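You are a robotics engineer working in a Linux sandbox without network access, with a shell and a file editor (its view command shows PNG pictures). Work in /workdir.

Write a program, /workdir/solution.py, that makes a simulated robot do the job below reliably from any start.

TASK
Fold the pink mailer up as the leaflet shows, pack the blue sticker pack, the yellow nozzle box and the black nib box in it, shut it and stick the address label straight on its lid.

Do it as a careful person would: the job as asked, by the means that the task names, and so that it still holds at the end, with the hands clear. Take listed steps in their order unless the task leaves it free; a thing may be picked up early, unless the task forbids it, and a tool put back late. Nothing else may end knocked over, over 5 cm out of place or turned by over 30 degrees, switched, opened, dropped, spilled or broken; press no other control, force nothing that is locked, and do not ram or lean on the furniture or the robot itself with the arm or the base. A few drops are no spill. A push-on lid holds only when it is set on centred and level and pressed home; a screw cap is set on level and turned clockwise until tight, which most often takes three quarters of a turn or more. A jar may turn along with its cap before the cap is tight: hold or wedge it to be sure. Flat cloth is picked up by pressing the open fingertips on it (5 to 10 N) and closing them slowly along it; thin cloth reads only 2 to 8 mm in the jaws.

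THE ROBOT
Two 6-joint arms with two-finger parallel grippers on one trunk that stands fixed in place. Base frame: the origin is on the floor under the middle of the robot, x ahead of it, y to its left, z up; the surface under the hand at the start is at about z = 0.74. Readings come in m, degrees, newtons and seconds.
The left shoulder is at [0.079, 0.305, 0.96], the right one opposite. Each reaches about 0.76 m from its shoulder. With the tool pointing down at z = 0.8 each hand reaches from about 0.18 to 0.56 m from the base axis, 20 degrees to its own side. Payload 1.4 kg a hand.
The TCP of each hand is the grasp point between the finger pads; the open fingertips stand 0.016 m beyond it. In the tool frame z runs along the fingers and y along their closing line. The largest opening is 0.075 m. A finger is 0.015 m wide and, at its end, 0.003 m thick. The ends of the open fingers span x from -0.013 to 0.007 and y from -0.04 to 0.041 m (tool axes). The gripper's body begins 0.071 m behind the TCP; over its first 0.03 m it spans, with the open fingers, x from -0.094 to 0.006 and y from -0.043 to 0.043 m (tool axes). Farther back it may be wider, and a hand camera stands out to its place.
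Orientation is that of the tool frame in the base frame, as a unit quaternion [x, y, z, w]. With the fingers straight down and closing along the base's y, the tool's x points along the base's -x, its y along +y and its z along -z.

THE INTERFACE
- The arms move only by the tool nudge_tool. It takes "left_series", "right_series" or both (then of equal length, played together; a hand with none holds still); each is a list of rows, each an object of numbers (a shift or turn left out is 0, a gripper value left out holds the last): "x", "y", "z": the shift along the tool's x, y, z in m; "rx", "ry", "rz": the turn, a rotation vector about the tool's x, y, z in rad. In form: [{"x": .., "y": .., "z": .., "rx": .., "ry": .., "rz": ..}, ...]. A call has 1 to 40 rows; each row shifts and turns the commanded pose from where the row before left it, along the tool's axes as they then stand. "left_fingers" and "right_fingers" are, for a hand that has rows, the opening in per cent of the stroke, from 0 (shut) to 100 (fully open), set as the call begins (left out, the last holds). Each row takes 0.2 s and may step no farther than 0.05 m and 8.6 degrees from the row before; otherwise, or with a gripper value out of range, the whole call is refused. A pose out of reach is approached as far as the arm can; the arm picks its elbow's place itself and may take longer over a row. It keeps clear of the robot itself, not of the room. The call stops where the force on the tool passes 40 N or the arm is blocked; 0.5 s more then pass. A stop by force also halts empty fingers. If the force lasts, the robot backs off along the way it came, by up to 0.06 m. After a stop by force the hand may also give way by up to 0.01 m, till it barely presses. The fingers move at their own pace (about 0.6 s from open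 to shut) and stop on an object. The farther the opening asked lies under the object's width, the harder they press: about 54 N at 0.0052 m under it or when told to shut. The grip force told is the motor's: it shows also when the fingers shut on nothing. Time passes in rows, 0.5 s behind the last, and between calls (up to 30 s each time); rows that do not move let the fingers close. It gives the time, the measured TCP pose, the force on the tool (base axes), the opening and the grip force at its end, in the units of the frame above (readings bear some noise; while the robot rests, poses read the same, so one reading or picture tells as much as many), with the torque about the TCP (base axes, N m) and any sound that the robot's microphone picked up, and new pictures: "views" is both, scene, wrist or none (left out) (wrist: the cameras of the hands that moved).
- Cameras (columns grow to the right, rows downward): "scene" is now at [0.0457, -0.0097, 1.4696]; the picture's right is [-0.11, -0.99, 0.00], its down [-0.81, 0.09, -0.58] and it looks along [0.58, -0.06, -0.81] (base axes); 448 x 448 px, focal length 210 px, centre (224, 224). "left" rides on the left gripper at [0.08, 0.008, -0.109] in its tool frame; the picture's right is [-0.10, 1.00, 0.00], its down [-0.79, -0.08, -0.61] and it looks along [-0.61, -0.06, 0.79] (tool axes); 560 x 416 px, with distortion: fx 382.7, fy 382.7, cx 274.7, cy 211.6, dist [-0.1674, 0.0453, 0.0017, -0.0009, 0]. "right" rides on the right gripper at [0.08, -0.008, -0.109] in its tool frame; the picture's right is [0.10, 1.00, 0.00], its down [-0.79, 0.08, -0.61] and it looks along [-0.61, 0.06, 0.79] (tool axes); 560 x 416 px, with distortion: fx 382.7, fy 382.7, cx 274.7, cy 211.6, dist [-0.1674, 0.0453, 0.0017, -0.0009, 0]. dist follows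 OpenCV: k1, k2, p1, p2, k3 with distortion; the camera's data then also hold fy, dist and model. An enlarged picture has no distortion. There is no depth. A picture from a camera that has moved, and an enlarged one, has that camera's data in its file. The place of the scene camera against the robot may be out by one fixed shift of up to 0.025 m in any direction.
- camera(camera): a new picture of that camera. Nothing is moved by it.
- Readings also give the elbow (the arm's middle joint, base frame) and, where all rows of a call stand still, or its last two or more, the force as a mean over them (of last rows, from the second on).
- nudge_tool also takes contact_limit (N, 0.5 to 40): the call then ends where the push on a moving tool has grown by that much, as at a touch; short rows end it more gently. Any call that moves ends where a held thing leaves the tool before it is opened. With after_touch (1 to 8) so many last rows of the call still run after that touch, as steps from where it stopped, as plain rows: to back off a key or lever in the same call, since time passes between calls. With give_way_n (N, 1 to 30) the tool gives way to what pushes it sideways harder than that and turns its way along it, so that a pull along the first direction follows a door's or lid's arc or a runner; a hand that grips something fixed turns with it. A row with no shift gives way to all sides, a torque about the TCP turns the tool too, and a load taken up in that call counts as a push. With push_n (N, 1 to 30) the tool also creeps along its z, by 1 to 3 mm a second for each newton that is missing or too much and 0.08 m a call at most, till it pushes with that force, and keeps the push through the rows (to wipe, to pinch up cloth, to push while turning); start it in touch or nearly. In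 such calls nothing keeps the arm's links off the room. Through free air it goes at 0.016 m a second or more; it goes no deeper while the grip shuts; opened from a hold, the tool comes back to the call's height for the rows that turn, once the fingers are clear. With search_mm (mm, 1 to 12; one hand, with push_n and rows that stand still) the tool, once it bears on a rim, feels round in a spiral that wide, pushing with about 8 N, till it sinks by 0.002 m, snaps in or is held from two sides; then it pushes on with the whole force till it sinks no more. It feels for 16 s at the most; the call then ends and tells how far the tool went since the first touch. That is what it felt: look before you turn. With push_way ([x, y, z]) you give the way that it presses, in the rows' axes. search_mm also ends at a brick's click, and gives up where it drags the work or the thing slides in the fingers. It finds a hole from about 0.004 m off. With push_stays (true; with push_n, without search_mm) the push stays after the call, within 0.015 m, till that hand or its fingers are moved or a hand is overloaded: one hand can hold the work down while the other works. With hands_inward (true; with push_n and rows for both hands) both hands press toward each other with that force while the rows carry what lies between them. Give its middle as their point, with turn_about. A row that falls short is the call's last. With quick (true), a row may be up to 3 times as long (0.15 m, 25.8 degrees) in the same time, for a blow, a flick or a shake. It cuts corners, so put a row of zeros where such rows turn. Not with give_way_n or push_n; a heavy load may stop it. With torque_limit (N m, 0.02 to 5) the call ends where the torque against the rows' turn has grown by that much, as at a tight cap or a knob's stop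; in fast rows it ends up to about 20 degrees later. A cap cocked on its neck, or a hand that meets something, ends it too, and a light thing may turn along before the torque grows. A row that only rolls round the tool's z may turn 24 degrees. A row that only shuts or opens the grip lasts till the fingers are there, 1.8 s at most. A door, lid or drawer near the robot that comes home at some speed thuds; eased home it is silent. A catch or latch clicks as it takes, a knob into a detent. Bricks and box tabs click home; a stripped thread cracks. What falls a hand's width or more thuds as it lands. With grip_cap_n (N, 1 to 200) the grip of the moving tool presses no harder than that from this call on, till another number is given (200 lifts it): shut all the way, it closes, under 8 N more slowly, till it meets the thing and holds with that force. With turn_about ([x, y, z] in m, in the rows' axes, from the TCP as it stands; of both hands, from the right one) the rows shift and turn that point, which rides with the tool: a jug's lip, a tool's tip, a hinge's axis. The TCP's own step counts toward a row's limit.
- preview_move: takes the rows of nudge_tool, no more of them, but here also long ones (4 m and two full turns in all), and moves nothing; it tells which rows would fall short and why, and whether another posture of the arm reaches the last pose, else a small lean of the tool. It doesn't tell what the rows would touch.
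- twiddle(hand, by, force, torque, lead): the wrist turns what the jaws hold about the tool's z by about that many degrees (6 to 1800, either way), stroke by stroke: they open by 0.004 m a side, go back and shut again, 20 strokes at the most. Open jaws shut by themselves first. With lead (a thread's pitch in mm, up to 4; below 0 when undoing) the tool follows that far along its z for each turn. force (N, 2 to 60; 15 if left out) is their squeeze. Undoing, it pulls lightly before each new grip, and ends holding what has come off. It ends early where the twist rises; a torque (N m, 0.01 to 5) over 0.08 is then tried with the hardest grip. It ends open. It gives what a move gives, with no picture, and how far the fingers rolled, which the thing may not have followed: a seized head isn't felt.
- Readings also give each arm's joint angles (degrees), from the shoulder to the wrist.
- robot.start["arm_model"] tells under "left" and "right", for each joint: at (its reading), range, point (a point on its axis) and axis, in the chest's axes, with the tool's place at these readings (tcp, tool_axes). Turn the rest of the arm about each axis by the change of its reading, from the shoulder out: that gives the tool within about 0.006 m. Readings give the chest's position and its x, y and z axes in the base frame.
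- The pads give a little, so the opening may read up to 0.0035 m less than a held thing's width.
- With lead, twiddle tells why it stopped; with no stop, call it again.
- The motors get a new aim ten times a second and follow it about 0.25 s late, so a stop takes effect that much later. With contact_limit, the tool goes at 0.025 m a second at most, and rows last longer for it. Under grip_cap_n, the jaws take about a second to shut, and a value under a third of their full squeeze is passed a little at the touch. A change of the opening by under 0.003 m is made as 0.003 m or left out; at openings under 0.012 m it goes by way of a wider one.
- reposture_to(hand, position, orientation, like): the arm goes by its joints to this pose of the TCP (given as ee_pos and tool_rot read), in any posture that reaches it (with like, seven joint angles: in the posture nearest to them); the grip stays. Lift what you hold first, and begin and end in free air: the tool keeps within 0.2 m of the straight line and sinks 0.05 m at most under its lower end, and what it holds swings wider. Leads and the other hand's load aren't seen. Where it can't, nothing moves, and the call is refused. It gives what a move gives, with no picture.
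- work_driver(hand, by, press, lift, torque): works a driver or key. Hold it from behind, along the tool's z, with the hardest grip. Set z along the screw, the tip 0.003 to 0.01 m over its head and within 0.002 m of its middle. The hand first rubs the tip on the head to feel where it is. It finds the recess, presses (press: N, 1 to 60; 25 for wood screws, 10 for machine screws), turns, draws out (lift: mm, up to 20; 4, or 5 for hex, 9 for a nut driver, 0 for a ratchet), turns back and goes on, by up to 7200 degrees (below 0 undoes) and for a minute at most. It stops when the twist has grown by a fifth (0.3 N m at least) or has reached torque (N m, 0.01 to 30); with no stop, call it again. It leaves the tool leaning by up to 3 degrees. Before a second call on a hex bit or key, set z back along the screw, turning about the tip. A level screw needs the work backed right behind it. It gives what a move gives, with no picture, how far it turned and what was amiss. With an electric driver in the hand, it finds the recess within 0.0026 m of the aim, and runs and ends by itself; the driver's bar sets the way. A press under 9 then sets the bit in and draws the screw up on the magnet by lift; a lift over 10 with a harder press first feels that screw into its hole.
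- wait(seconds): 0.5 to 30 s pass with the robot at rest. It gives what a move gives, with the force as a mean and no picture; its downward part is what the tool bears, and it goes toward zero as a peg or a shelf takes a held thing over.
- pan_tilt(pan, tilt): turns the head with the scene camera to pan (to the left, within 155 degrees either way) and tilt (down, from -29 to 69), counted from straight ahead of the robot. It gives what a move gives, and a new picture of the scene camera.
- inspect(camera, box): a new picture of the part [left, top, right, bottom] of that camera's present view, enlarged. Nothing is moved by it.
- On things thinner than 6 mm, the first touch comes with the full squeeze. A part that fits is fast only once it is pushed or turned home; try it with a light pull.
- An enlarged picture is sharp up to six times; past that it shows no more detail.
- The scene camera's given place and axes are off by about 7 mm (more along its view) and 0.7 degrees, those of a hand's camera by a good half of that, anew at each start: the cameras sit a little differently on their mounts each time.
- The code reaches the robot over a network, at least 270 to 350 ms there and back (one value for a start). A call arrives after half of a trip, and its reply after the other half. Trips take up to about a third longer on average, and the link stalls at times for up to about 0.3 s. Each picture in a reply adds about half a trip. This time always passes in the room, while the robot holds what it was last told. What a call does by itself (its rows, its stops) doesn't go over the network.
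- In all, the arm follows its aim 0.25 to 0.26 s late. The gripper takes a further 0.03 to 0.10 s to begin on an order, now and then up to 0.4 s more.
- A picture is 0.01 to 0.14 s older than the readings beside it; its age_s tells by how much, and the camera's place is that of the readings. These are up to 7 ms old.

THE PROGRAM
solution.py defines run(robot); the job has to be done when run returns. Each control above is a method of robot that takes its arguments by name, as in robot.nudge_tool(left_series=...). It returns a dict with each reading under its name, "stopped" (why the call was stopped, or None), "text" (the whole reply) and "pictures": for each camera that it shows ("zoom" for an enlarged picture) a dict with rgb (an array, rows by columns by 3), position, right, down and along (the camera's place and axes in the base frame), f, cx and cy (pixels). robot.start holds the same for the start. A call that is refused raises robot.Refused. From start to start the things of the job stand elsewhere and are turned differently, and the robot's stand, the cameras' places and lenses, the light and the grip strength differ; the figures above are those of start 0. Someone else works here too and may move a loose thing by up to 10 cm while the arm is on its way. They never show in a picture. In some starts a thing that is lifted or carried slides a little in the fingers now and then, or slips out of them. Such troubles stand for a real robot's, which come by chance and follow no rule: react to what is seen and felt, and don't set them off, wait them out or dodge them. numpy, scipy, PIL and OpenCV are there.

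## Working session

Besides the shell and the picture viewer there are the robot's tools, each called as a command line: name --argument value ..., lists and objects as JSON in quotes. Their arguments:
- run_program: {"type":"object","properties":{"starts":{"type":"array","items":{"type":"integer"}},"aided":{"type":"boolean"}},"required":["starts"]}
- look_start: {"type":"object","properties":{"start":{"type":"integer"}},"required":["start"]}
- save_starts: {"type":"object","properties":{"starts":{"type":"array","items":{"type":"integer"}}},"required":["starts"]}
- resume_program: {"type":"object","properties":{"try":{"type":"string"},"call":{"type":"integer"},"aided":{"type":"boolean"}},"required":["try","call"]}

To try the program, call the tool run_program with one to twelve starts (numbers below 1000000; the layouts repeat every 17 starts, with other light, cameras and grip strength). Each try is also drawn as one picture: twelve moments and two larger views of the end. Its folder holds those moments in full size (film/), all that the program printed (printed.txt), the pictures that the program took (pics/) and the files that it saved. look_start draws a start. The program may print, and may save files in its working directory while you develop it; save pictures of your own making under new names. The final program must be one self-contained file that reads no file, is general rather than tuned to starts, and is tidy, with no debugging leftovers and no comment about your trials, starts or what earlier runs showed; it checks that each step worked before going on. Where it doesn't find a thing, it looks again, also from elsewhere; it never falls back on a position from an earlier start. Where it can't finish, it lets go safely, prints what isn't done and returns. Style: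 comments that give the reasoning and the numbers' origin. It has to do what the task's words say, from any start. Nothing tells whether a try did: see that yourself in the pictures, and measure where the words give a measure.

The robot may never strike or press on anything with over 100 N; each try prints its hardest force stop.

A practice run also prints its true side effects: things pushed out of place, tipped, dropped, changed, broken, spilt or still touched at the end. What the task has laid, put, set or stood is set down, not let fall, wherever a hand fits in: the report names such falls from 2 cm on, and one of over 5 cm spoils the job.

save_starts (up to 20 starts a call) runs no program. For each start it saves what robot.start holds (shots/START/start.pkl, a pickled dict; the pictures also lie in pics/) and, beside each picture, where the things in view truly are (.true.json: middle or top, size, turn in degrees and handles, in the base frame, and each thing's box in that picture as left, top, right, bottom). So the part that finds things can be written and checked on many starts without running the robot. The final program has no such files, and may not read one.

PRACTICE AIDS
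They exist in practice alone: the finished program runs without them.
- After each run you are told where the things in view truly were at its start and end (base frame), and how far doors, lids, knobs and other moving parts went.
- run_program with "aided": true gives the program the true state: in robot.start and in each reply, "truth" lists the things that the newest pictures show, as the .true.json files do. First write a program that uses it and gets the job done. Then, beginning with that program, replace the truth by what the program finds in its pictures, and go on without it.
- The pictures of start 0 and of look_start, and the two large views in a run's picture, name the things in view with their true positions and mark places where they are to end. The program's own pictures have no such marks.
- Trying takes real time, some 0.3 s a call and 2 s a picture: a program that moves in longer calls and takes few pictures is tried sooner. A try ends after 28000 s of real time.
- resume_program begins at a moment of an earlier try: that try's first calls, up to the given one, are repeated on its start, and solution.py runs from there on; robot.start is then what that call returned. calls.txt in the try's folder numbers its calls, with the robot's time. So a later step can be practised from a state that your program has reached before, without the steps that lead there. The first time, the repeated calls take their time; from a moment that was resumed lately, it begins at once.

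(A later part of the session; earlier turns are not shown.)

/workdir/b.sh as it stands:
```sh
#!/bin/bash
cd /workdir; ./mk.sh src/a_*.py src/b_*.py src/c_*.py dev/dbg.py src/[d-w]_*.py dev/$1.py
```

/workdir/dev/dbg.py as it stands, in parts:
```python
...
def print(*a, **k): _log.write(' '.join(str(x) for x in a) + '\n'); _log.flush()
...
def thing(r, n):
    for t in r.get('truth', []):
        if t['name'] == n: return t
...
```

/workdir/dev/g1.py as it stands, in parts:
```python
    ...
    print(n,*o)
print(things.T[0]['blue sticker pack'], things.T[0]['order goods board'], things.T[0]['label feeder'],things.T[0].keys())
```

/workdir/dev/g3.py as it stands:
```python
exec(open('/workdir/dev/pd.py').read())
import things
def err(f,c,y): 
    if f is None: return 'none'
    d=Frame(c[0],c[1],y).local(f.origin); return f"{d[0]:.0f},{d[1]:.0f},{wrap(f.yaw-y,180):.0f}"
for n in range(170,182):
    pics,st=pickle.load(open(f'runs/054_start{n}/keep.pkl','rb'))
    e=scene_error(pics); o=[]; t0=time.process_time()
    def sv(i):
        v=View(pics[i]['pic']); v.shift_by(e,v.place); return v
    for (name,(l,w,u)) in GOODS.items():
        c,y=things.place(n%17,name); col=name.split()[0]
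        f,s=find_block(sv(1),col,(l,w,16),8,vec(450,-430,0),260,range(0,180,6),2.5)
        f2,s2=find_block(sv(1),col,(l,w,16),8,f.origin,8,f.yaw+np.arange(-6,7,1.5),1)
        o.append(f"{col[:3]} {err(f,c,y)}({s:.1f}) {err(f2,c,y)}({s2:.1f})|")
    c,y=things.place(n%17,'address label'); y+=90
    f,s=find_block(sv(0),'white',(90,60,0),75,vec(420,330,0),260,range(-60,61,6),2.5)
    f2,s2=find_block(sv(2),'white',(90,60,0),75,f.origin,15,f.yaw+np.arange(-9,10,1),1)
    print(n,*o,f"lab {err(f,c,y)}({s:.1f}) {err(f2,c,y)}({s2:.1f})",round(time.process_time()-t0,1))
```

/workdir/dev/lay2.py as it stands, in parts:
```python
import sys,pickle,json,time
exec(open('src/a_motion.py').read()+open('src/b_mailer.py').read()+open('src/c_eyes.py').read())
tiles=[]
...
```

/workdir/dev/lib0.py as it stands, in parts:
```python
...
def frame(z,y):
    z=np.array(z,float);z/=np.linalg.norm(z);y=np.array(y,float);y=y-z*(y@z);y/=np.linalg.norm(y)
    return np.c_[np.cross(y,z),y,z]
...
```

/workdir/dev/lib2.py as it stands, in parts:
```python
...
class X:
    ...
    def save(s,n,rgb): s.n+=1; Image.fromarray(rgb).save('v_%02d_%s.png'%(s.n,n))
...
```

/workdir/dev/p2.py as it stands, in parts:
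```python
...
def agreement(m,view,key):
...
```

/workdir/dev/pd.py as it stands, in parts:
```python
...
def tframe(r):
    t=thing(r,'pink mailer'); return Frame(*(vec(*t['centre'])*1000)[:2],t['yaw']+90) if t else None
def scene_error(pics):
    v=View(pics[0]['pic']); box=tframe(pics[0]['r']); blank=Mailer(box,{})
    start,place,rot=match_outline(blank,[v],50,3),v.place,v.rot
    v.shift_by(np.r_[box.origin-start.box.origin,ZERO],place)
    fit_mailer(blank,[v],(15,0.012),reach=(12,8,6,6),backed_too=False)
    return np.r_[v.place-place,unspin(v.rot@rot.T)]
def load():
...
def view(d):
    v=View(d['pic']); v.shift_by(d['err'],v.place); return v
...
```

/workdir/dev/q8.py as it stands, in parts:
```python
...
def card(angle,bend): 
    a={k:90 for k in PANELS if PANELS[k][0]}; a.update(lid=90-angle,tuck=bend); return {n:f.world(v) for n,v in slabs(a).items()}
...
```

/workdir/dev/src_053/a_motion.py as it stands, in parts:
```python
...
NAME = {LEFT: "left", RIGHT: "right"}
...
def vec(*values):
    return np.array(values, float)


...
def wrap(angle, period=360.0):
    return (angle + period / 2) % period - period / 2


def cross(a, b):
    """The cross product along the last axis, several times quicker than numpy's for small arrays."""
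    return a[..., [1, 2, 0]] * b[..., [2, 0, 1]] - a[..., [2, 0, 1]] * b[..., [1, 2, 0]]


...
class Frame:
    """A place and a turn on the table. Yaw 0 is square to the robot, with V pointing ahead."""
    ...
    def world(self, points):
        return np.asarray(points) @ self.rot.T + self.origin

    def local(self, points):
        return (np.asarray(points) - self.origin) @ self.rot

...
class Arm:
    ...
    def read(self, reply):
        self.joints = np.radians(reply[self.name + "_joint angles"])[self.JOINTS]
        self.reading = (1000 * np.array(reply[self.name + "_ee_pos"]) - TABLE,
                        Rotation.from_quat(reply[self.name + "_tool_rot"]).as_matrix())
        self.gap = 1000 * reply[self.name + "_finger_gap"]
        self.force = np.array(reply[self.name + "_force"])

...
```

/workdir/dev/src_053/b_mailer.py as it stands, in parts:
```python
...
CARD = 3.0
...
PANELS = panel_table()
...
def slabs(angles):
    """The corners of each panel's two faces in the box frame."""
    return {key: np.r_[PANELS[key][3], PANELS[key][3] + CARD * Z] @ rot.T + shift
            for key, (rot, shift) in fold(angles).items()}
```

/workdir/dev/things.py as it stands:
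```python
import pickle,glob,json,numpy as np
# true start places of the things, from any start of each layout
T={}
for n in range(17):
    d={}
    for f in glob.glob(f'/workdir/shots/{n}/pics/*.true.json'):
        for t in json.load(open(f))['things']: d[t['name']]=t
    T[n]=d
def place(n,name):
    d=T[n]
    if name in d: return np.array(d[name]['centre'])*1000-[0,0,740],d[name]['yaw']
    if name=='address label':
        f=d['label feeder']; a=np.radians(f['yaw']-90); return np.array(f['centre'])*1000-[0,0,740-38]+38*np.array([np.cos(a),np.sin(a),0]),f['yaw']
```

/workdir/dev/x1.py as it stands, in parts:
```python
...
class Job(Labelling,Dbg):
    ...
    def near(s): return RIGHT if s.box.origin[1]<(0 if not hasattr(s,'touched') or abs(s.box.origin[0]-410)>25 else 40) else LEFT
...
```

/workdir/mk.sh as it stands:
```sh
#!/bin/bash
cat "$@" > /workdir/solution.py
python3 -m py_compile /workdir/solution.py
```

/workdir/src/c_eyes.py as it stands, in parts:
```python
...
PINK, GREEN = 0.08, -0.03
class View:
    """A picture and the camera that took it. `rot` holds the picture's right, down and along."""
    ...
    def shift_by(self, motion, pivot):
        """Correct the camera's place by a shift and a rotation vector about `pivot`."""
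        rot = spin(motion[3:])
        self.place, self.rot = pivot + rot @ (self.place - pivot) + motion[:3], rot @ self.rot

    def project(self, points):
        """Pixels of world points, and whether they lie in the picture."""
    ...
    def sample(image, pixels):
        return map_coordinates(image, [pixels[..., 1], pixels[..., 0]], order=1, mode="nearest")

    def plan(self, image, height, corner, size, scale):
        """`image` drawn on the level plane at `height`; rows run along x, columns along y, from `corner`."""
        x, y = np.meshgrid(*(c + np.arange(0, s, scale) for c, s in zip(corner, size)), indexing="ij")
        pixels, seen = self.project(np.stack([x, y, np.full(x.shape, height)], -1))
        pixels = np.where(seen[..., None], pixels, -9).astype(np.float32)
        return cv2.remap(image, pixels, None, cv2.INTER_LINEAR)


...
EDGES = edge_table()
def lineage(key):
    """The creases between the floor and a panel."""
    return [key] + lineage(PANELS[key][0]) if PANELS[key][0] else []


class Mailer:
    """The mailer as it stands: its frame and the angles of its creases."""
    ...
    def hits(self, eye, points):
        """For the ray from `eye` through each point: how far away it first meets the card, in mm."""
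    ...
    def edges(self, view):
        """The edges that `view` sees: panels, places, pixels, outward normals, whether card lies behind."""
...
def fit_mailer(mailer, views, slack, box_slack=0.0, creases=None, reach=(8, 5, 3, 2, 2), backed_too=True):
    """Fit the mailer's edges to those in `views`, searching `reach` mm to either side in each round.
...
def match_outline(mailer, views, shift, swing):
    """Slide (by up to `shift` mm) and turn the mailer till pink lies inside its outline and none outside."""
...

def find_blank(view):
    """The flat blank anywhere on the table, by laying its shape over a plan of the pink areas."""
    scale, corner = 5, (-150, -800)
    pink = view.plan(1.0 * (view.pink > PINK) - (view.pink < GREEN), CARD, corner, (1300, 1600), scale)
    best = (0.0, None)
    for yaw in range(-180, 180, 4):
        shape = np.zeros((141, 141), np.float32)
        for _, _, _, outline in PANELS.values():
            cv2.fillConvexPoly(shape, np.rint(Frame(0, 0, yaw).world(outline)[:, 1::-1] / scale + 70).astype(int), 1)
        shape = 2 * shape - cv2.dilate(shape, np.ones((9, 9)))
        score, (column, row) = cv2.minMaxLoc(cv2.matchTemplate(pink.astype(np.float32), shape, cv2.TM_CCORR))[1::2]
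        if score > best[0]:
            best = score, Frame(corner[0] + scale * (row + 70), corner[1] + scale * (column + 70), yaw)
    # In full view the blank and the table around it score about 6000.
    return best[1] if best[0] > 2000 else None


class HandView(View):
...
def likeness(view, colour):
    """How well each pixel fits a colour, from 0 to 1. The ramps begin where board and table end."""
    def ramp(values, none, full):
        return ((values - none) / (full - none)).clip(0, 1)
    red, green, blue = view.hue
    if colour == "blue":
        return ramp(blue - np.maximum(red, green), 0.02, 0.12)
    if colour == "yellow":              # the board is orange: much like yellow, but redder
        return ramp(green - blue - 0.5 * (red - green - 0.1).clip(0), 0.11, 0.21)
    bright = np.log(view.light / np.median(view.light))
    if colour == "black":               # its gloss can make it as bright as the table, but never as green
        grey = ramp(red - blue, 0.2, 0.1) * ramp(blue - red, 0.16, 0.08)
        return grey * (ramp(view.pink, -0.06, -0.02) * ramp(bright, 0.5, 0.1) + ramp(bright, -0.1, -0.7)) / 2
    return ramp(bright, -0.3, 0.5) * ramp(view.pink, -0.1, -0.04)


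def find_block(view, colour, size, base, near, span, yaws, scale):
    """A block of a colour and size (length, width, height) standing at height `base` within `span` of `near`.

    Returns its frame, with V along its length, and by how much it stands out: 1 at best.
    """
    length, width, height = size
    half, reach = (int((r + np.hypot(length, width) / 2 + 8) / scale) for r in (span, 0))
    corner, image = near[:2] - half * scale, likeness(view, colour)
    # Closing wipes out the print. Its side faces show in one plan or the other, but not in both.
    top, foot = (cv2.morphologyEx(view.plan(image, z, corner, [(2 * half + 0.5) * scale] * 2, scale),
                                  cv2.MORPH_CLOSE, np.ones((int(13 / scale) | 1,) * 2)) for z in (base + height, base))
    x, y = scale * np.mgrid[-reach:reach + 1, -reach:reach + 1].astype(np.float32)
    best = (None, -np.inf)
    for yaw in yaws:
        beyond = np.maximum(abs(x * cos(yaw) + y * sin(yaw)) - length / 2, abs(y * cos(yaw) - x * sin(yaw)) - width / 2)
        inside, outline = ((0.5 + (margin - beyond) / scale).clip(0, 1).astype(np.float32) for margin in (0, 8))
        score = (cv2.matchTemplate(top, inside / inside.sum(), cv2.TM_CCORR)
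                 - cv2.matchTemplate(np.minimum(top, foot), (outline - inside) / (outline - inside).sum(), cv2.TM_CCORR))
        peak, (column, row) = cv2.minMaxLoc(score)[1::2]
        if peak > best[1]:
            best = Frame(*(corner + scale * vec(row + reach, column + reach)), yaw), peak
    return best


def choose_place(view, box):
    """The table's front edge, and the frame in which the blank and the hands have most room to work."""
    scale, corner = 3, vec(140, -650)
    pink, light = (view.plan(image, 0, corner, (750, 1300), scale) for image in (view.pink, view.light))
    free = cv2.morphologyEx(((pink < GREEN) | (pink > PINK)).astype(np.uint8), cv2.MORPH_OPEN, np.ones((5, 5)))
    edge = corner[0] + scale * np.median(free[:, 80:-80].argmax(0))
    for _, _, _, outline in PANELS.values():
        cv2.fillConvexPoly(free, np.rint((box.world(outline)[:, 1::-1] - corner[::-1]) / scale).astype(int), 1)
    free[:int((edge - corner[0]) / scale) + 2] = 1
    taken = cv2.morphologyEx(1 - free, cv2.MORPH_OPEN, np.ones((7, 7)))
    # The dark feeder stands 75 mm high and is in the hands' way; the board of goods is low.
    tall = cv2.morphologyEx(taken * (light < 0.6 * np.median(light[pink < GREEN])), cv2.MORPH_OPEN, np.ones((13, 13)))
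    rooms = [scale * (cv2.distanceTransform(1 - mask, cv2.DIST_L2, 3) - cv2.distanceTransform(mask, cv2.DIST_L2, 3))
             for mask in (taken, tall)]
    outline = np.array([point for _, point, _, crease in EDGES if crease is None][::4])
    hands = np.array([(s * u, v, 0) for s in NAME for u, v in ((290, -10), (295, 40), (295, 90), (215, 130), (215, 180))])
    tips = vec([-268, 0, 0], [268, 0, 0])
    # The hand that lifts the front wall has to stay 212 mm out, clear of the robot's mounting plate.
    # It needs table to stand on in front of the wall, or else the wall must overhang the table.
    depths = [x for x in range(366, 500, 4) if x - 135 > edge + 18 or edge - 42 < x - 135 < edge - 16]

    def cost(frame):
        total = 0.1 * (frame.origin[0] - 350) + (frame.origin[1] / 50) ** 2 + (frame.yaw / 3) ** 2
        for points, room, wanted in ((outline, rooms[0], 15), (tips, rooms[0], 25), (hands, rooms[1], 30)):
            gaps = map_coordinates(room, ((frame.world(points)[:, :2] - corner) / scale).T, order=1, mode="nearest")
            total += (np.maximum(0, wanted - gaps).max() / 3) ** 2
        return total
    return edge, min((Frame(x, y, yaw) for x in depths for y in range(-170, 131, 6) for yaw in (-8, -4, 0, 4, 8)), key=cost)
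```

```bash
cd /workdir; python3 - <<'E'
s=open('src/c_eyes.py').read()
s=s.replace("    return ramp(bright, -0.3, 0.5) * ramp(view.pink, -0.1, -0.04)","    return ramp(bright, -0.8, 0.5)      # white, on the dark feeder")
s=s.replace('''def find_block(view, colour, size, base, near, span, yaws, scale):
    """A block of a colour and size (length, width, height) standing at height `base` within `span` of `near`.
''','''def find_block(view, colour, size, base, low, high, yaws, scale):
    """A block of a colour and size (length, width, height) that stands at height `base` between `low` and `high`.
''')
s=s.replace('''    half, reach = (int((r + np.hypot(length, width) / 2 + 8) / scale) for r in (span, 0))
    corner, image = near[:2] - half * scale, likeness(view, colour)
''','''    reach, image = int((np.hypot(length, width) / 2 + 8) / scale), likeness(view, colour)
    corner, extent = low[:2] - reach * scale, (high - low)[:2].clip(0) + (2 * reach + 0.5) * scale
''').replace("view.plan(image, z, corner, [(2 * half + 0.5) * scale] * 2, scale)","view.plan(image, z, corner, extent, scale)")
a=s.index('def choose_place')
s=s[:a]+'''def find_table(view):
    """The corners of the table top, and the signed distance to whatever stands on it apart from the card."""
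    scale, corner = 4, vec(120, -900)
    pink = view.plan(view.pink, 0, corner, (1100, 1800), scale)
    free = cv2.morphologyEx(((pink < GREEN) | (pink > PINK)).astype(np.uint8), cv2.MORPH_OPEN, np.ones((4, 4)))
    green = cv2.morphologyEx((pink < GREEN).astype(np.uint8), cv2.MORPH_OPEN, np.ones((4, 4)))
    return green,free


'''+s[a:]
open('src/c_eyes.py','w').write(s)
s=open('dev/g3.py').read()
s=s.replace("vec(450,-430,0),260","vec(200,-640),vec(700,-200)").replace("f.origin,8,","f.origin-8,f.origin+8,").replace("vec(420,330,0),260","vec(200,0),vec(700,600)").replace("f.origin,15,","f.origin-12,f.origin+12,")
s+='''
rows=[]
for n in range(170,182):
    pics,st=pickle.load(open(f'runs/054_start{n}/keep.pkl','rb')); v=View(pics[0]['pic']); v.shift_by(scene_error(pics),v.place)
    g,f=find_table(v); rgb=v.plan(v.rgb,0,vec(120,-900),(1100,1800),4); rgb[g>0]*=[.3,1,.3]; rows.append(rgb[::-1,::-1].astype(np.uint8))
Image.fromarray(np.vstack([np.hstack(rows[i:i+3]) for i in range(0,12,3)])).save('/tmp/m.png')
'''
open('dev/g3.py','w').write(s)
E
./b.sh x1; python3 dev/g3.py | cut -c1-200
```

```text
170 blu 2,-0,-3(0.9) 2,-1,0(0.9)| bla 3,3,3(0.5) 3,2,0(0.5)| yel 2,-3,-3(0.8) 2,-4,0(0.8)| lab 3,-4,0(0.4) 4,-5,1(0.5) 0.4
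171 blu 1,-1,-2(0.9) 0,-0,-0(0.9)| bla 0,-2,4(0.7) 1,-1,1(0.8)| yel 0,-1,-2(0.9) 0,0,1(0.9)| lab 3,-1,0(0.4) 2,-2,0(0.6) 0.4
172 blu -6,-2,-1(0.9) -5,-3,0(1.0)| bla -28,-8,11(0.5) -30,-7,8(0.5)| yel -3,-1,-1(0.8) -3,-1,-1(0.8)| lab 4,0,1(0.3) 3,1,1(0.5) 0.4
173 blu 5,1,0(0.8) 4,-1,2(0.9)| bla 4,-3,0(0.7) 5,-3,2(0.7)| yel 3,1,0(0.8) 3,1,0(0.8)| lab 4,3,1(0.4) 4,1,0(0.6) 0.4
174 blu -5,-4,2(0.8) -5,-4,0(0.8)| bla -10,-5,2(0.5) -8,-4,0(0.6)| yel -4,-3,2(0.8) -2,-2,0(0.9)| lab 3,-3,2(0.4) 2,0,1(0.6) 0.4
175 blu 3,-1,0(0.9) 3,-1,2(0.9)| bla 5,-1,0(0.6) 4,-2,3(0.7)| yel 1,-2,0(0.9) 0,-1,0(0.9)| lab 3,-1,0(0.4) 2,-1,0(0.6) 0.4
176 blu 0,2,-2(0.8) -1,2,1(0.9)| bla -5,4,-2(0.7) -4,4,1(0.8)| yel -1,3,-2(0.9) -1,3,1(0.9)| lab 3,1,1(0.4) 2,-0,1(0.5) 0.4
177 blu -1,2,-2(0.9) -1,1,-0(0.9)| bla -3,4,-2(0.7) -2,3,-0(0.7)| yel 2,0,-2(0.9) 1,1,-0(0.9)| lab 4,-2,4(0.4) 2,-1,1(0.5) 0.3
178 blu -0,3,0(0.9) -1,2,0(1.0)| bla -0,6,0(0.5) -1,4,0(0.5)| yel -0,1,0(0.9) -1,2,0(0.9)| lab -297,-154,28(0.4) -302,-146,25(0.0) 0.4
179 blu -0,-7,-1(0.9) -0,-6,0(0.9)| bla 1,-4,-1(0.6) 2,-5,-1(0.6)| yel -2,-5,-1(0.9) -2,-5,0(0.9)| lab 3,-1,4(0.4) 3,-1,1(0.5) 0.4
180 blu 2,3,1(0.9) 2,3,1(1.0)| bla 1,5,1(0.6) 1,5,1(0.6)| yel 3,2,1(0.9) 4,3,1(0.9)| lab 3,1,4(0.3) 2,-1,1(0.5) 0.4
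181 blu -3,-3,-2(0.9) -3,-2,-0(0.9)| bla -5,-2,-2(0.7) -4,-3,-0(0.8)| yel -3,-3,-2(0.9) -2,-2,-0(0.9)| lab 1,-3,1(0.5) 1,-1,0(0.6) 0.4
```

View /tmp/m.png

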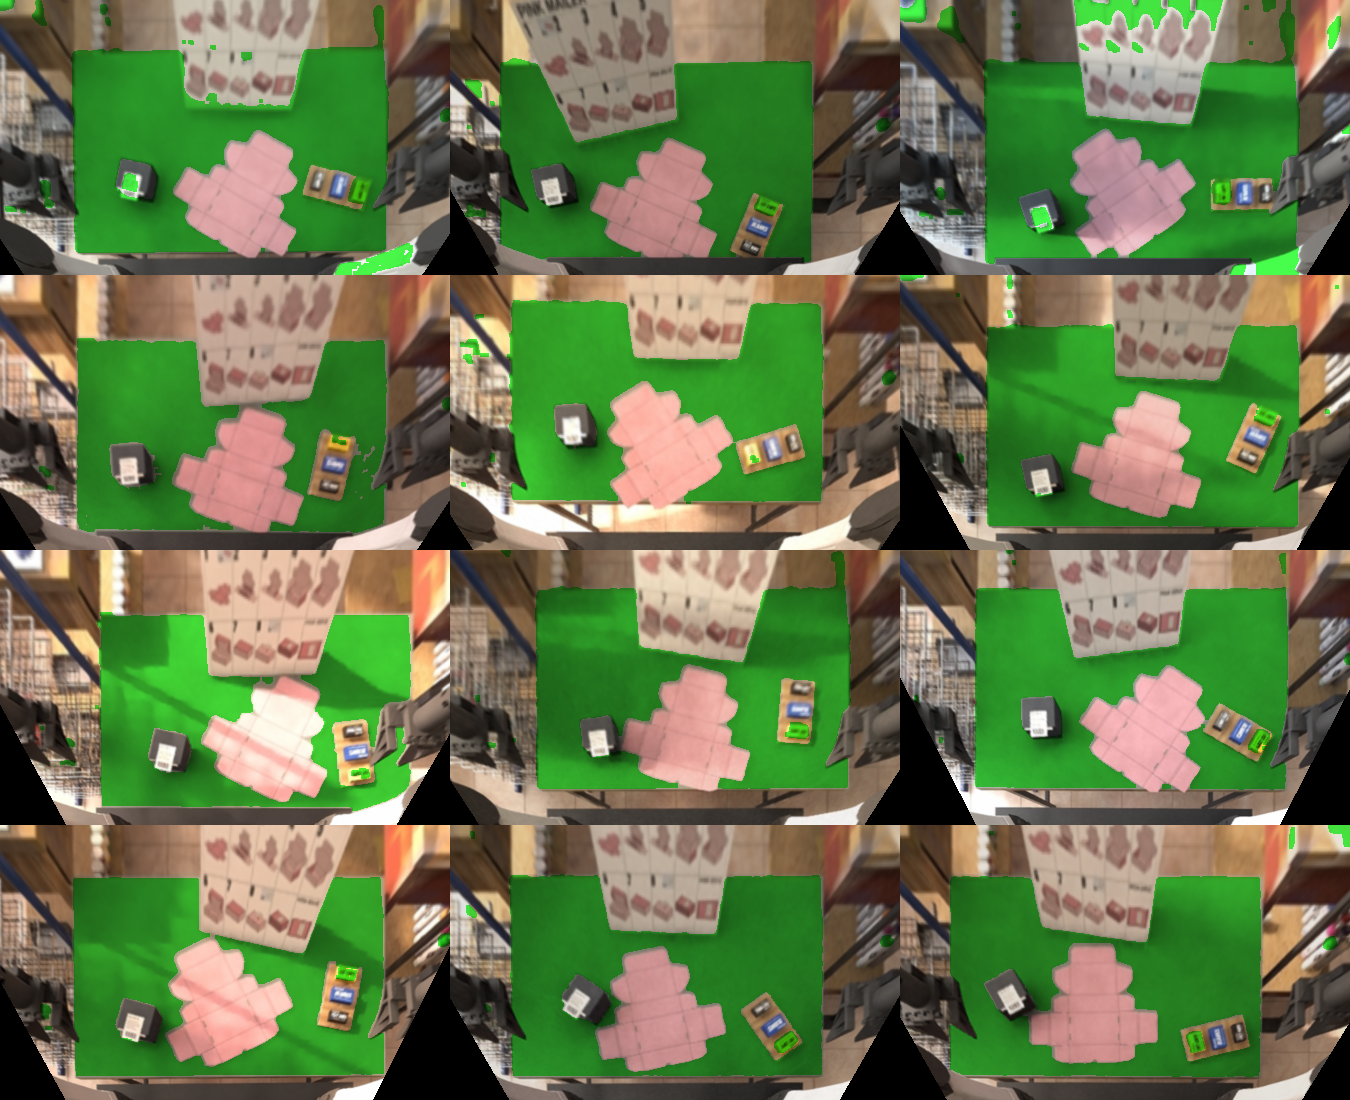

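```bash
cd /workdir; python3 - <<'E'
s=open('src/c_eyes.py').read()
a=s.index('def find_table')
s=s[:a]+'''def choose_place(view, box, feeder):
    """The table's corners, and the frame in which the blank and the hands have most room to work."""
    scale, corner = 4, vec(140, -900)
    pink = view.plan(view.pink, 0, corner, (900, 1800), scale)
    bare = cv2.morphologyEx((pink < 0.55 * np.median(pink[pink < GREEN])).astype(np.uint8), cv2.MORPH_OPEN, np.ones((3, 3)))

    def fill(mask, outline):
        return cv2.fillConvexPoly(mask, np.rint((outline[:, 1::-1] - corner[::-1]) / scale).astype(int), 1)
    _, labels, stats, _ = cv2.connectedComponentsWithStats(bare)
    table = labels == 1 + stats[1:, 4].argmax()
    low, high = (vec(*(np.median(mask.argmax(axis)[mask.any(axis)]) for axis in (0, 1))) * scale
                 for mask in (table, table[::-1, ::-1]))
    low, high = corner + low, corner + (900, 1800) - high
    for _, _, _, outline in PANELS.values():
        fill(bare, box.world(outline))
    bare[:int((low[0] - corner[0]) / scale) + 2] = 1
    taken = cv2.morphologyEx(1 - bare, cv2.MORPH_OPEN, np.ones((6, 6)))
    # The feeder stands 75 mm high and is in the hands' way; the board of goods is low.
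    tall = fill(np.zeros_like(bare), feeder.world([(-60, -60, 0), (60, -60, 0), (60, 60, 0), (-60, 60, 0)]))
    rooms = [scale * (cv2.distanceTransform(1 - mask, cv2.DIST_L2, 3) - cv2.distanceTransform(mask, cv2.DIST_L2, 3))
             for mask in (taken | tall, tall)]
    outline = np.array([point for _, point, _, crease in EDGES if crease is None][::4])
    hands = np.array([(s * u, v, 0) for s in NAME for u, v in ((290, -10), (295, 40), (295, 90), (215, 130), (215, 180))])
    tips = vec([-268, 0, 0], [268, 0, 0])
    # The hand that lifts the front wall has to stay 212 mm out, clear of the robot's mounting plate.
    # It needs table to stand on in front of the wall, or else the wall must overhang the table.
    depths = [x for x in range(366, 500, 4) if x - 135 > low[0] + 18 or low[0] - 42 < x - 135 < low[0] - 16]

    def cost(frame):
        total = 0.1 * (frame.origin[0] - 350) + (frame.origin[1] / 50) ** 2 + (frame.yaw / 3) ** 2
        for points, room, wanted in ((outline, rooms[0], 15), (tips, rooms[0], 25), (hands, rooms[1], 30)):
            gaps = map_coordinates(room, ((frame.world(points)[:, :2] - corner) / scale).T, order=1, mode="nearest")
            total += (np.maximum(0, wanted - gaps).max() / 3) ** 2
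        return total
    return (low, high), min((Frame(x, y, yaw) for x in depths for y in range(-190, 131, 6) for yaw in (-8, -4, 0, 4, 8)), key=cost)
'''
s=s.replace("ramp(blue - red, 0.16, 0.08)\n","ramp(blue - red, 0.16, 0.08) * ramp(view.pink, 0.14, 0.07)\n")
s=s.replace('''def find_blank(''','''def agreement(mailer, view, crease):
    """How well the panels beyond a crease explain a picture: by the card's silhouette, by the flutes
    that show as dashes in their cut edges, and by the change of shade where they lie before other card."""
    mask = np.zeros(view.pink.shape, np.uint8)
    for corners in slabs(mailer.angles).values():
        cv2.fillConvexPoly(mask, cv2.convexHull(np.rint(8 * view.project(mailer.box.world(corners))[0]).astype(np.int32)), 1, shift=3)
    scale = view.lens[0][0] / np.linalg.norm(mailer.box.origin - view.place)
    area = (1.0 * (view.pink > PINK) - (view.pink < GREEN))[mask > 0].sum() / scale ** 2
    own = [(*mailer.placed[key], point, normal) for key, point, normal, on in EDGES if on is None and crease in lineage(key)]
    points, outward, along = np.array([(rot @ (point + CARD / 2 * Z) + shift, rot @ normal, rot @ cross(Z, normal))
                                       for rot, shift, point, normal in own]).transpose(1, 0, 2)
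    distance = np.linalg.norm(view.place - points, axis=1)
    seen = ((view.place - points) * outward).sum(1) > 0.3 * distance
    seen &= mailer.hits(view.place, points + 2 * outward) > distance - 8
    lines = (points[:, None, None] + along[:, None, None] * np.arange(-5, 6)[:, None]
             + cross(outward, along)[:, None, None] * np.arange(-2, 3)[:, None, None])
    steps = np.diff(np.log(view.sample(view.light, view.project(lines[seen])[0])))
    dashes = np.minimum(steps.clip(0).sum(2), (-steps).clip(0).sum(2)).max(1)
    keys, _, pixels, normals, backed = mailer.edges(view)
    mine = backed & np.array([crease in lineage(key) for key in keys], bool)
    shades = np.log(view.sample(view.light, pixels[mine, None] + normals[mine, None] * scale * np.arange(-3, 4, 2)[:, None]))
    return area / 60 + 2 * (np.minimum(dashes / 0.3, 1) - 0.25).sum() + (np.minimum(np.ptp(shades, axis=1) / 0.2, 1) - 0.5).sum()


def track(mailer, view, choices):
    """Fit the mailer to a picture. `choices` lists, for each crease that may have changed, the angles to try.

    Returns the mailer and the share of its edges that were found where they should be.
    """
    mailer = fit_mailer(mailer, [view], (0, 0), 15, dict.fromkeys(mailer.angles, 8), (12, 8, 5, 3))[0]
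    for crease, angles in choices.items():
        mailer = max((Mailer(mailer.box, {**mailer.angles, crease: angle}) for angle in angles),
                     key=lambda guess: agreement(guess, view, crease))
    mailer, _, counts = fit_mailer(mailer, [view], (0, 0), 10, dict.fromkeys(mailer.angles, 4), (6, 4, 3, 2))
    found, expected = np.sum([(0, 1), *counts.values()], 0)
    return mailer, found / expected


def find_blank(''')
open('src/c_eyes.py','w').write(s)
E
./b.sh x1; cat > dev/g5.py <<'E'
exec(open('/workdir/dev/pd.py').read())
rows=[]
for n in range(170,182):
    pics,st=pickle.load(open(f'runs/054_start{n}/keep.pkl','rb')); v=View(pics[0]['pic']); v.shift_by(scene_error(pics),v.place); r=pics[0]['r']
    t0=time.process_time()
    f,s=find_block(v,'black',(118,120,75),0,vec(270,-500),vec(700,520),range(-42,43,6),3)
    ft=thing(r,'label feeder'); tab,tg=choose_place(v,tframe(r),f)
    print(n,n%17,f.origin[:2]-vec(*ft['centre'][:2])*1000,round(wrap(f.yaw-ft['yaw'],90)),round(s,2),tab,'from',tframe(r).origin[:2],round(tframe(r).yaw),'to',tg.origin[:2],tg.yaw,round(time.process_time()-t0,1))
    rgb=v.plan(v.rgb,0,vec(120,-700),(750,1400),3).astype(np.uint8)
    for _,_,_,o in PANELS.values(): cv2.polylines(rgb,[np.rint((tg.world(o)[:,1::-1]-(-700,120))/3).astype(int)],True,(255,255,0))
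    rows.append(rgb[::-1,::-1])
    l=[{t['name']:t for t in p['r']['truth']} for p in (pics[0],pics[-1])]
    for k in l[1]:
        if k in l[0] and 'centre' in l[0][k] and np.abs(np.subtract(l[0][k]['centre'],l[1][k]['centre'])).max()>.002: print('moved',k)
Image.fromarray(np.vstack([np.hstack(rows[i:i+3]) for i in range(0,12,3)])).save('/tmp/m.png')
E
python3 dev/g5.py
cat > dev/p4.py <<'E'
exec(open('/workdir/dev/pd.py').read())
D=load(); rng=np.random.default_rng(0)
R=range(0,125,5)
TEST={'front':{'front':(85,R)},'fearL':{('front ear',-1):(95,R)},'fearR':{('front ear',1):(95,R)},'bearL':{('back ear',-1):(95,R)},'bearR':{('back ear',1):(95,R)},'sides':{('outer',1):(35,range(0,70,5)),('inner',1):(30,range(0,70,5))},'roll':{},'goods':{},
 'open':{},'wings':{('wing',1):(95,R),('wing',-1):(95,R)},'tuck':{'tuck':(46,R)},'closed':{'lid':(90,range(0,96,5))},'press':{'lid':(90,range(0,96,5))},'in':{'lid':(90,range(0,96,5))}}
for d in D:
    if d['tag'] not in TEST or d['tilt']>3: continue
    v=view(d); T=Frame(*d['box']); ang={k:a for k,a in d['ang'].items() if abs(a)>2}; t=TEST[d['tag']]
    G=Frame(*(T.origin[:2]+rng.uniform(-7,7,2)),T.yaw+rng.uniform(-3,3)); t0=time.process_time()
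    m,sh=track(Mailer(G,{**ang,**{k:a[0] for k,a in t.items()}}),v,{k:a[1] for k,a in t.items()}); t0=time.process_time()-t0
    G=Frame(*(T.origin[:2]+(25,20)),T.yaw+10)
    m2,sh2=track(Mailer(G,ang),v,{})
    m3,sh3=track(match_outline(Mailer(Frame(*(T.origin[:2]+(65,-50)),T.yaw+20),ang),[v],110,36),v,{})
    print(d['run'][:3]+d['run'][9:],d['tag'],T.local(m.box.origin)[:2],round(m.box.yaw-T.yaw,1),f'{sh:.2f} {t0:.1f}s',*[f"{ang.get(k,0):.0f}>{m.angles[k]:.0f}" for k in t],'worst',round(max([0]+[abs(m.angles[k]-a) for k,a in ang.items()])),f'| off {np.linalg.norm(m2.box.origin-T.origin):.0f} {sh2:.2f} | wide {np.linalg.norm(m3.box.origin-T.origin):.0f} {sh3:.2f}')
E
python3 dev/p4.py
```

```text
170 0 [-19. -42.] 0 0.46 (array([ 212., -644.]), array([1004.,  596.])) from [367. -44.] -30 to [ 366. -100.] -4 0.6
171 1 [  5. -48.] -12 0.41 (array([ 192., -548.]), array([960., 692.])) from [328.  81.] -24 to [366.  14.] 0 0.6
172 2 [  3. -45.] -41 0.39 (array([ 188., -688.]), array([960., 552.])) from [381. -48.] 35 to [390. -82.] -8 0.6
173 3 [-31. -84.] 31 0.38 (array([196., 100.]), array([952., 588.])) from [352. -58.] -19 to [ 370. -100.] -8 0.6
174 4 [-54. -58.] 20 0.44 (array([ 316., -592.]), array([1040.,  648.])) from [465.   8.] 32 to [410. -82.] -4 0.3
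175 5 [  0. -41.] -30 0.39 (array([ 212., -692.]), array([1004.,  548.])) from [411. -51.] -17 to [ 366. -130.] 0 0.6
176 6 [-47. -69.] -35 0.4 (array([ 192., -740.]), array([952., 492.])) from [ 387. -163.] -26 to [402. 128.] -8 0.6
177 7 [ -4. -44.] -32 0.44 (array([ 264., -692.]), array([1040.,  548.])) from [413. -45.] -15 to [ 366. -166.] 0 0.5
178 8 [ -3. -40.] -38 0.41 (array([ 264., -648.]), array([1040.,  592.])) from [434. -65.] -34 to [ 366. -100.] 0 0.5
179 9 [-40. -66.] -32 0.48 (array([ 216., -636.]), array([1004.,  600.])) from [432. -23.] 26 to [ 374. -124.] -8 0.6
180 10 [-49. -73.] 4 0.54 (array([ 216., -588.]), array([1008.,  648.])) from [387.  51.] 12 to [ 442. -190.] 0 0.6
181 11 [-47. -70.] -11 0.41 (array([ 212., -544.]), array([1004.,  692.])) from [403. 120.] 1 to [390. -22.] -4 0.6
03114 front [-0.2 -0.9] 0.4 0.48 0.7s 20>21 worst 1 | off 20 0.09 | wide 1 0.48
03114 fearL [-0.5 -1.2] 0.3 0.49 0.6s 0>-4 worst 1 | off 31 0.06 | wide 1 0.47
03114 fearR [ 0.2 -1.2] 0.3 0.48 0.6s 0>-3 worst 2 | off 21 0.07 | wide 1 0.48
03114 bearL [-0.8 -0.5] 0.3 0.57 0.6s 95>95 worst 0 | off 31 0.07 | wide 1 0.55
03114 bearR [-1.3  0. ] 0.5 0.60 0.6s 94>94 worst 0 | off 31 0.07 | wide 1 0.60
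03114 sides [ 0.1 -0.8] -0.3 0.62 0.8s 4>5 25>25 worst 4 | off 18 0.11 | wide 1 0.61
0319 front [-0.7  0.2] 0.7 0.61 0.7s 17>17 worst 0 | off 24 0.13 | wide 1 0.61
0319 fearL [-0.9 -0. ] 0.7 0.53 0.6s 0>1 worst 0 | off 31 0.07 | wide 1 0.54
0319 fearR [-0.8 -0.2] 0.6 0.59 0.6s 0>1 worst 0 | off 35 0.07 | wide 1 0.60
0319 bearL [-0.7  0.3] 0.6 0.68 0.6s 95>99 worst 4 | off 26 0.11 | wide 1 0.68
0319 bearR [-0.6  0.4] 0.9 0.72 0.6s 94>92 worst 3 | off 1 0.68 | wide 1 0.72
0319 sides [0.1 0.6] 0.2 0.75 0.8s 0>-1 10>10 worst 3 | off 19 0.13 | wide 0 0.75
0350 front [ 0.5 -0.8] 0.5 0.57 0.7s 0>2 worst 0 | off 27 0.08 | wide 0 0.53
0350 fearL [ 0.  -0.9] 0.5 0.56 0.6s 0>2 worst 0 | off 28 0.08 | wide 1 0.55
0350 fearR [ 0.  -0.9] 0.5 0.48 0.6s 0>5 worst 0 | off 20 0.09 | wide 1 0.50
0350 bearL [-0.1 -0.5] 0.5 0.62 0.6s 95>93 worst 3 | off 23 0.10 | wide 0 0.63
0350 bearR [-0.6 -0.6] 0.7 0.65 0.7s 95>95 worst 1 | off 10 0.14 | wide 1 0.64
0350 sides [ 0.3 -0.7] 0.6 0.76 0.8s 46>47 18>23 worst 5 | off 1 0.76 | wide 1 0.76
03511 front [ 0.6 -0.7] 0.2 0.53 0.7s 79>80 worst 1 | off 33 0.05 | wide 1 0.52
03511 fearL [-0.5 -0.7] -0.6 0.43 0.7s -17>105 worst 122 | off 21 0.06 | wide 1 0.47
03511 fearR [ 0.7 -0.5] 0.0 0.40 0.7s -18>49 worst 67 | off 35 0.04 | wide 1 0.46
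03511 bearL [ 0.1 -0.2] -0.0 0.62 0.7s 95>94 worst 2 | off 20 0.07 | wide 0 0.62
03511 bearR [ 0.1 -0.5] 0.3 0.54 0.7s 95>98 worst 3 | off 11 0.10 | wide 1 0.54
03511 sides [ 0.5 -1.4] 0.5 0.63 0.9s 32>32 37>38 worst 5 | off 30 0.15 | wide 1 0.62
03514 front [-0.8 -0.7] -0.4 0.52 0.7s 81>82 worst 1 | off 28 0.04 | wide 1 0.52
03514 fearL [-0.8 -0.9] 0.4 0.40 0.7s -21>120 worst 141 | off 34 0.04 | wide 1 0.47
03514 fearR [ 0.3 -0.9] -0.2 0.41 0.7s -22>37 worst 59 | off 32 0.03 | wide 1 0.44
03514 bearL [-0.4 -0.7] -0.3 0.63 0.7s 95>94 worst 1 | off 37 0.06 | wide 1 0.61
03514 bearR [-0.6 -0.4] -0.1 0.57 0.7s 95>94 worst 2 | off 1 0.64 | wide 1 0.56
03514 sides [-0.5 -0.7] -0.1 0.70 0.9s 34>34 32>35 worst 4 | off 29 0.12 | wide 1 0.70
0359 front [-0.4  0.3] 0.3 0.59 0.6s 79>80 worst 1 | off 34 0.05 | wide 1 0.59
0359 fearL [-1.8  0.7] 0.4 0.48 0.6s -20>60 worst 80 | off 44 0.05 | wide 2 0.47
0359 fearR [-0.7  0.1] 0.7 0.43 0.6s -17>100 worst 117 | off 42 0.08 | wide 0 0.48
0359 bearL [-0.5  0.4] 0.7 0.62 0.6s 95>100 worst 5 | off 35 0.06 | wide 1 0.60
0359 bearR [-0.7  0.1] 0.8 0.64 0.7s 95>91 worst 4 | off 29 0.08 | wide 1 0.64
0359 sides [ 0.2 -0.3] 1.0 0.74 0.9s 31>30 37>39 worst 3 | off 15 0.18 | wide 0 0.76
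0360 front [ 1.  -0.9] 0.8 0.50 0.6s 80>80 worst 0 | off 36 0.05 | wide 1 0.50
0360 fearL [-0.7 -1. ] 0.6 0.43 0.7s 93>120 worst 27 | off 29 0.06 | wide 1 0.44
0360 fearR [ 1.1 -1.5] 0.5 0.40 0.7s 97>40 worst 57 | off 43 0.05 | wide 2 0.38
0360 bearL [ 0.8 -0.9] 0.3 0.66 0.7s 94>91 worst 3 | off 36 0.10 | wide 1 0.64
0360 bearR [-0.6 -0.2] 0.5 0.66 0.7s 95>95 worst 3 | off 2 0.56 | wide 1 0.66
0360 sides [-0.1 -1.3] 0.2 0.69 0.9s 42>44 20>23 worst 3 | off 5 0.29 | wide 1 0.70
0369 front [-0.2  0.8] 0.2 0.57 0.6s 81>82 worst 1 | off 33 0.07 | wide 1 0.57
0369 fearL [-0.3  0.6] 0.9 0.45 0.6s 95>55 worst 40 | off 25 0.08 | wide 1 0.44
0369 fearR [-1.1  0.1] 0.8 0.43 0.7s 94>100 worst 6 | off 44 0.06 | wide 1 0.43
0369 bearL [-0.1  0.5] 0.7 0.65 0.7s 95>98 worst 3 | off 29 0.12 | wide 1 0.65
0369 bearR [-0.5 -0.1] 0.9 0.66 0.7s 94>91 worst 3 | off 31 0.08 | wide 0 0.66
0369 sides [-0.  -0.2] 0.8 0.70 0.9s 35>34 29>30 worst 3 | off 3 0.37 | wide 0 0.71
0479 roll [-0.3  0.2] 0.0 0.52 0.3s worst 6 | off 17 0.16 | wide 0 0.54
0489 open [-0.4 -0.3] 0.3 0.61 0.3s worst 7 | off 30 0.11 | wide 0 0.61
0489 goods [0.3 0.2] 0.4 0.58 0.3s worst 8 | off 23 0.15 | wide 0 0.59
0489 wings [-0.7 -0.4] 0.4 0.61 2.0s 95>95 92>92 worst 8 | off 18 0.27 | wide 0 0.59
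0489 tuck [1.6 0.9] 0.2 0.64 1.2s 46>47 worst 9 | off 26 0.16 | wide 2 0.67
0489 in [0.6 1.4] 0.4 0.58 1.1s 78>80 worst 6 | off 1 0.38 | wide 2 0.59
0489 press [0.3 2.2] -0.0 0.69 1.1s 56>52 worst 7 | off 2 0.43 | wide 1 0.70
0489 closed [0.1 2.1] 0.1 0.59 1.1s 56>53 worst 9 | off 1 0.41 | wide 1 0.65
0509 goods [-0.3  0.2] -0.0 0.49 0.3s worst 5 | off 30 0.13 | wide 0 0.54
0509 wings [0.6 0.6] 0.5 0.65 2.0s 95>97 93>92 worst 3 | off 5 0.39 | wide 1 0.62
0509 tuck [0.9 0.2] -0.1 0.68 1.3s 46>47 worst 8 | off 25 0.15 | wide 0 0.64
0509 in [0.7 1.4] 0.8 0.54 1.1s 66>67 worst 3 | off 2 0.41 | wide 1 0.55
0509 press [-0.5  1.3] 0.5 0.72 1.1s 56>53 worst 14 | off 3 0.47 | wide 1 0.73
0519 wings [-0.8  0.3] 0.9 0.63 2.0s 94>94 94>92 worst 6 | off 8 0.47 | wide 1 0.62
0519 tuck [0.9 0.5] 0.0 0.69 1.2s 46>47 worst 7 | off 28 0.13 | wide 1 0.69
0519 in [-0.3  2.2] 0.1 0.64 1.1s 55>51 worst 8 | off 1 0.50 | wide 1 0.64
0519 press [-0.6  1. ] 1.0 0.69 1.1s 56>52 worst 10 | off 1 0.53 | wide 1 0.69
0529 wings [-1.  -0.4] 1.1 0.64 2.0s 94>93 93>92 worst 4 | off 41 0.22 | wide 1 0.64
0529 tuck [1.1 0.1] 0.0 0.69 1.2s 46>47 worst 8 | off 30 0.10 | wide 1 0.69
0539 wings [ 0.6 -0.5] 0.5 0.61 2.0s 94>98 92>91 worst 6 | off 26 0.13 | wide 0 0.60
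0539 tuck [0.9 0.1] 0.1 0.69 1.2s 46>47 worst 8 | off 31 0.14 | wide 1 0.69
0539 in [-0.   0.8] -0.0 0.65 1.1s 92>92 worst 4 | off 1 0.66 | wide 1 0.65
```

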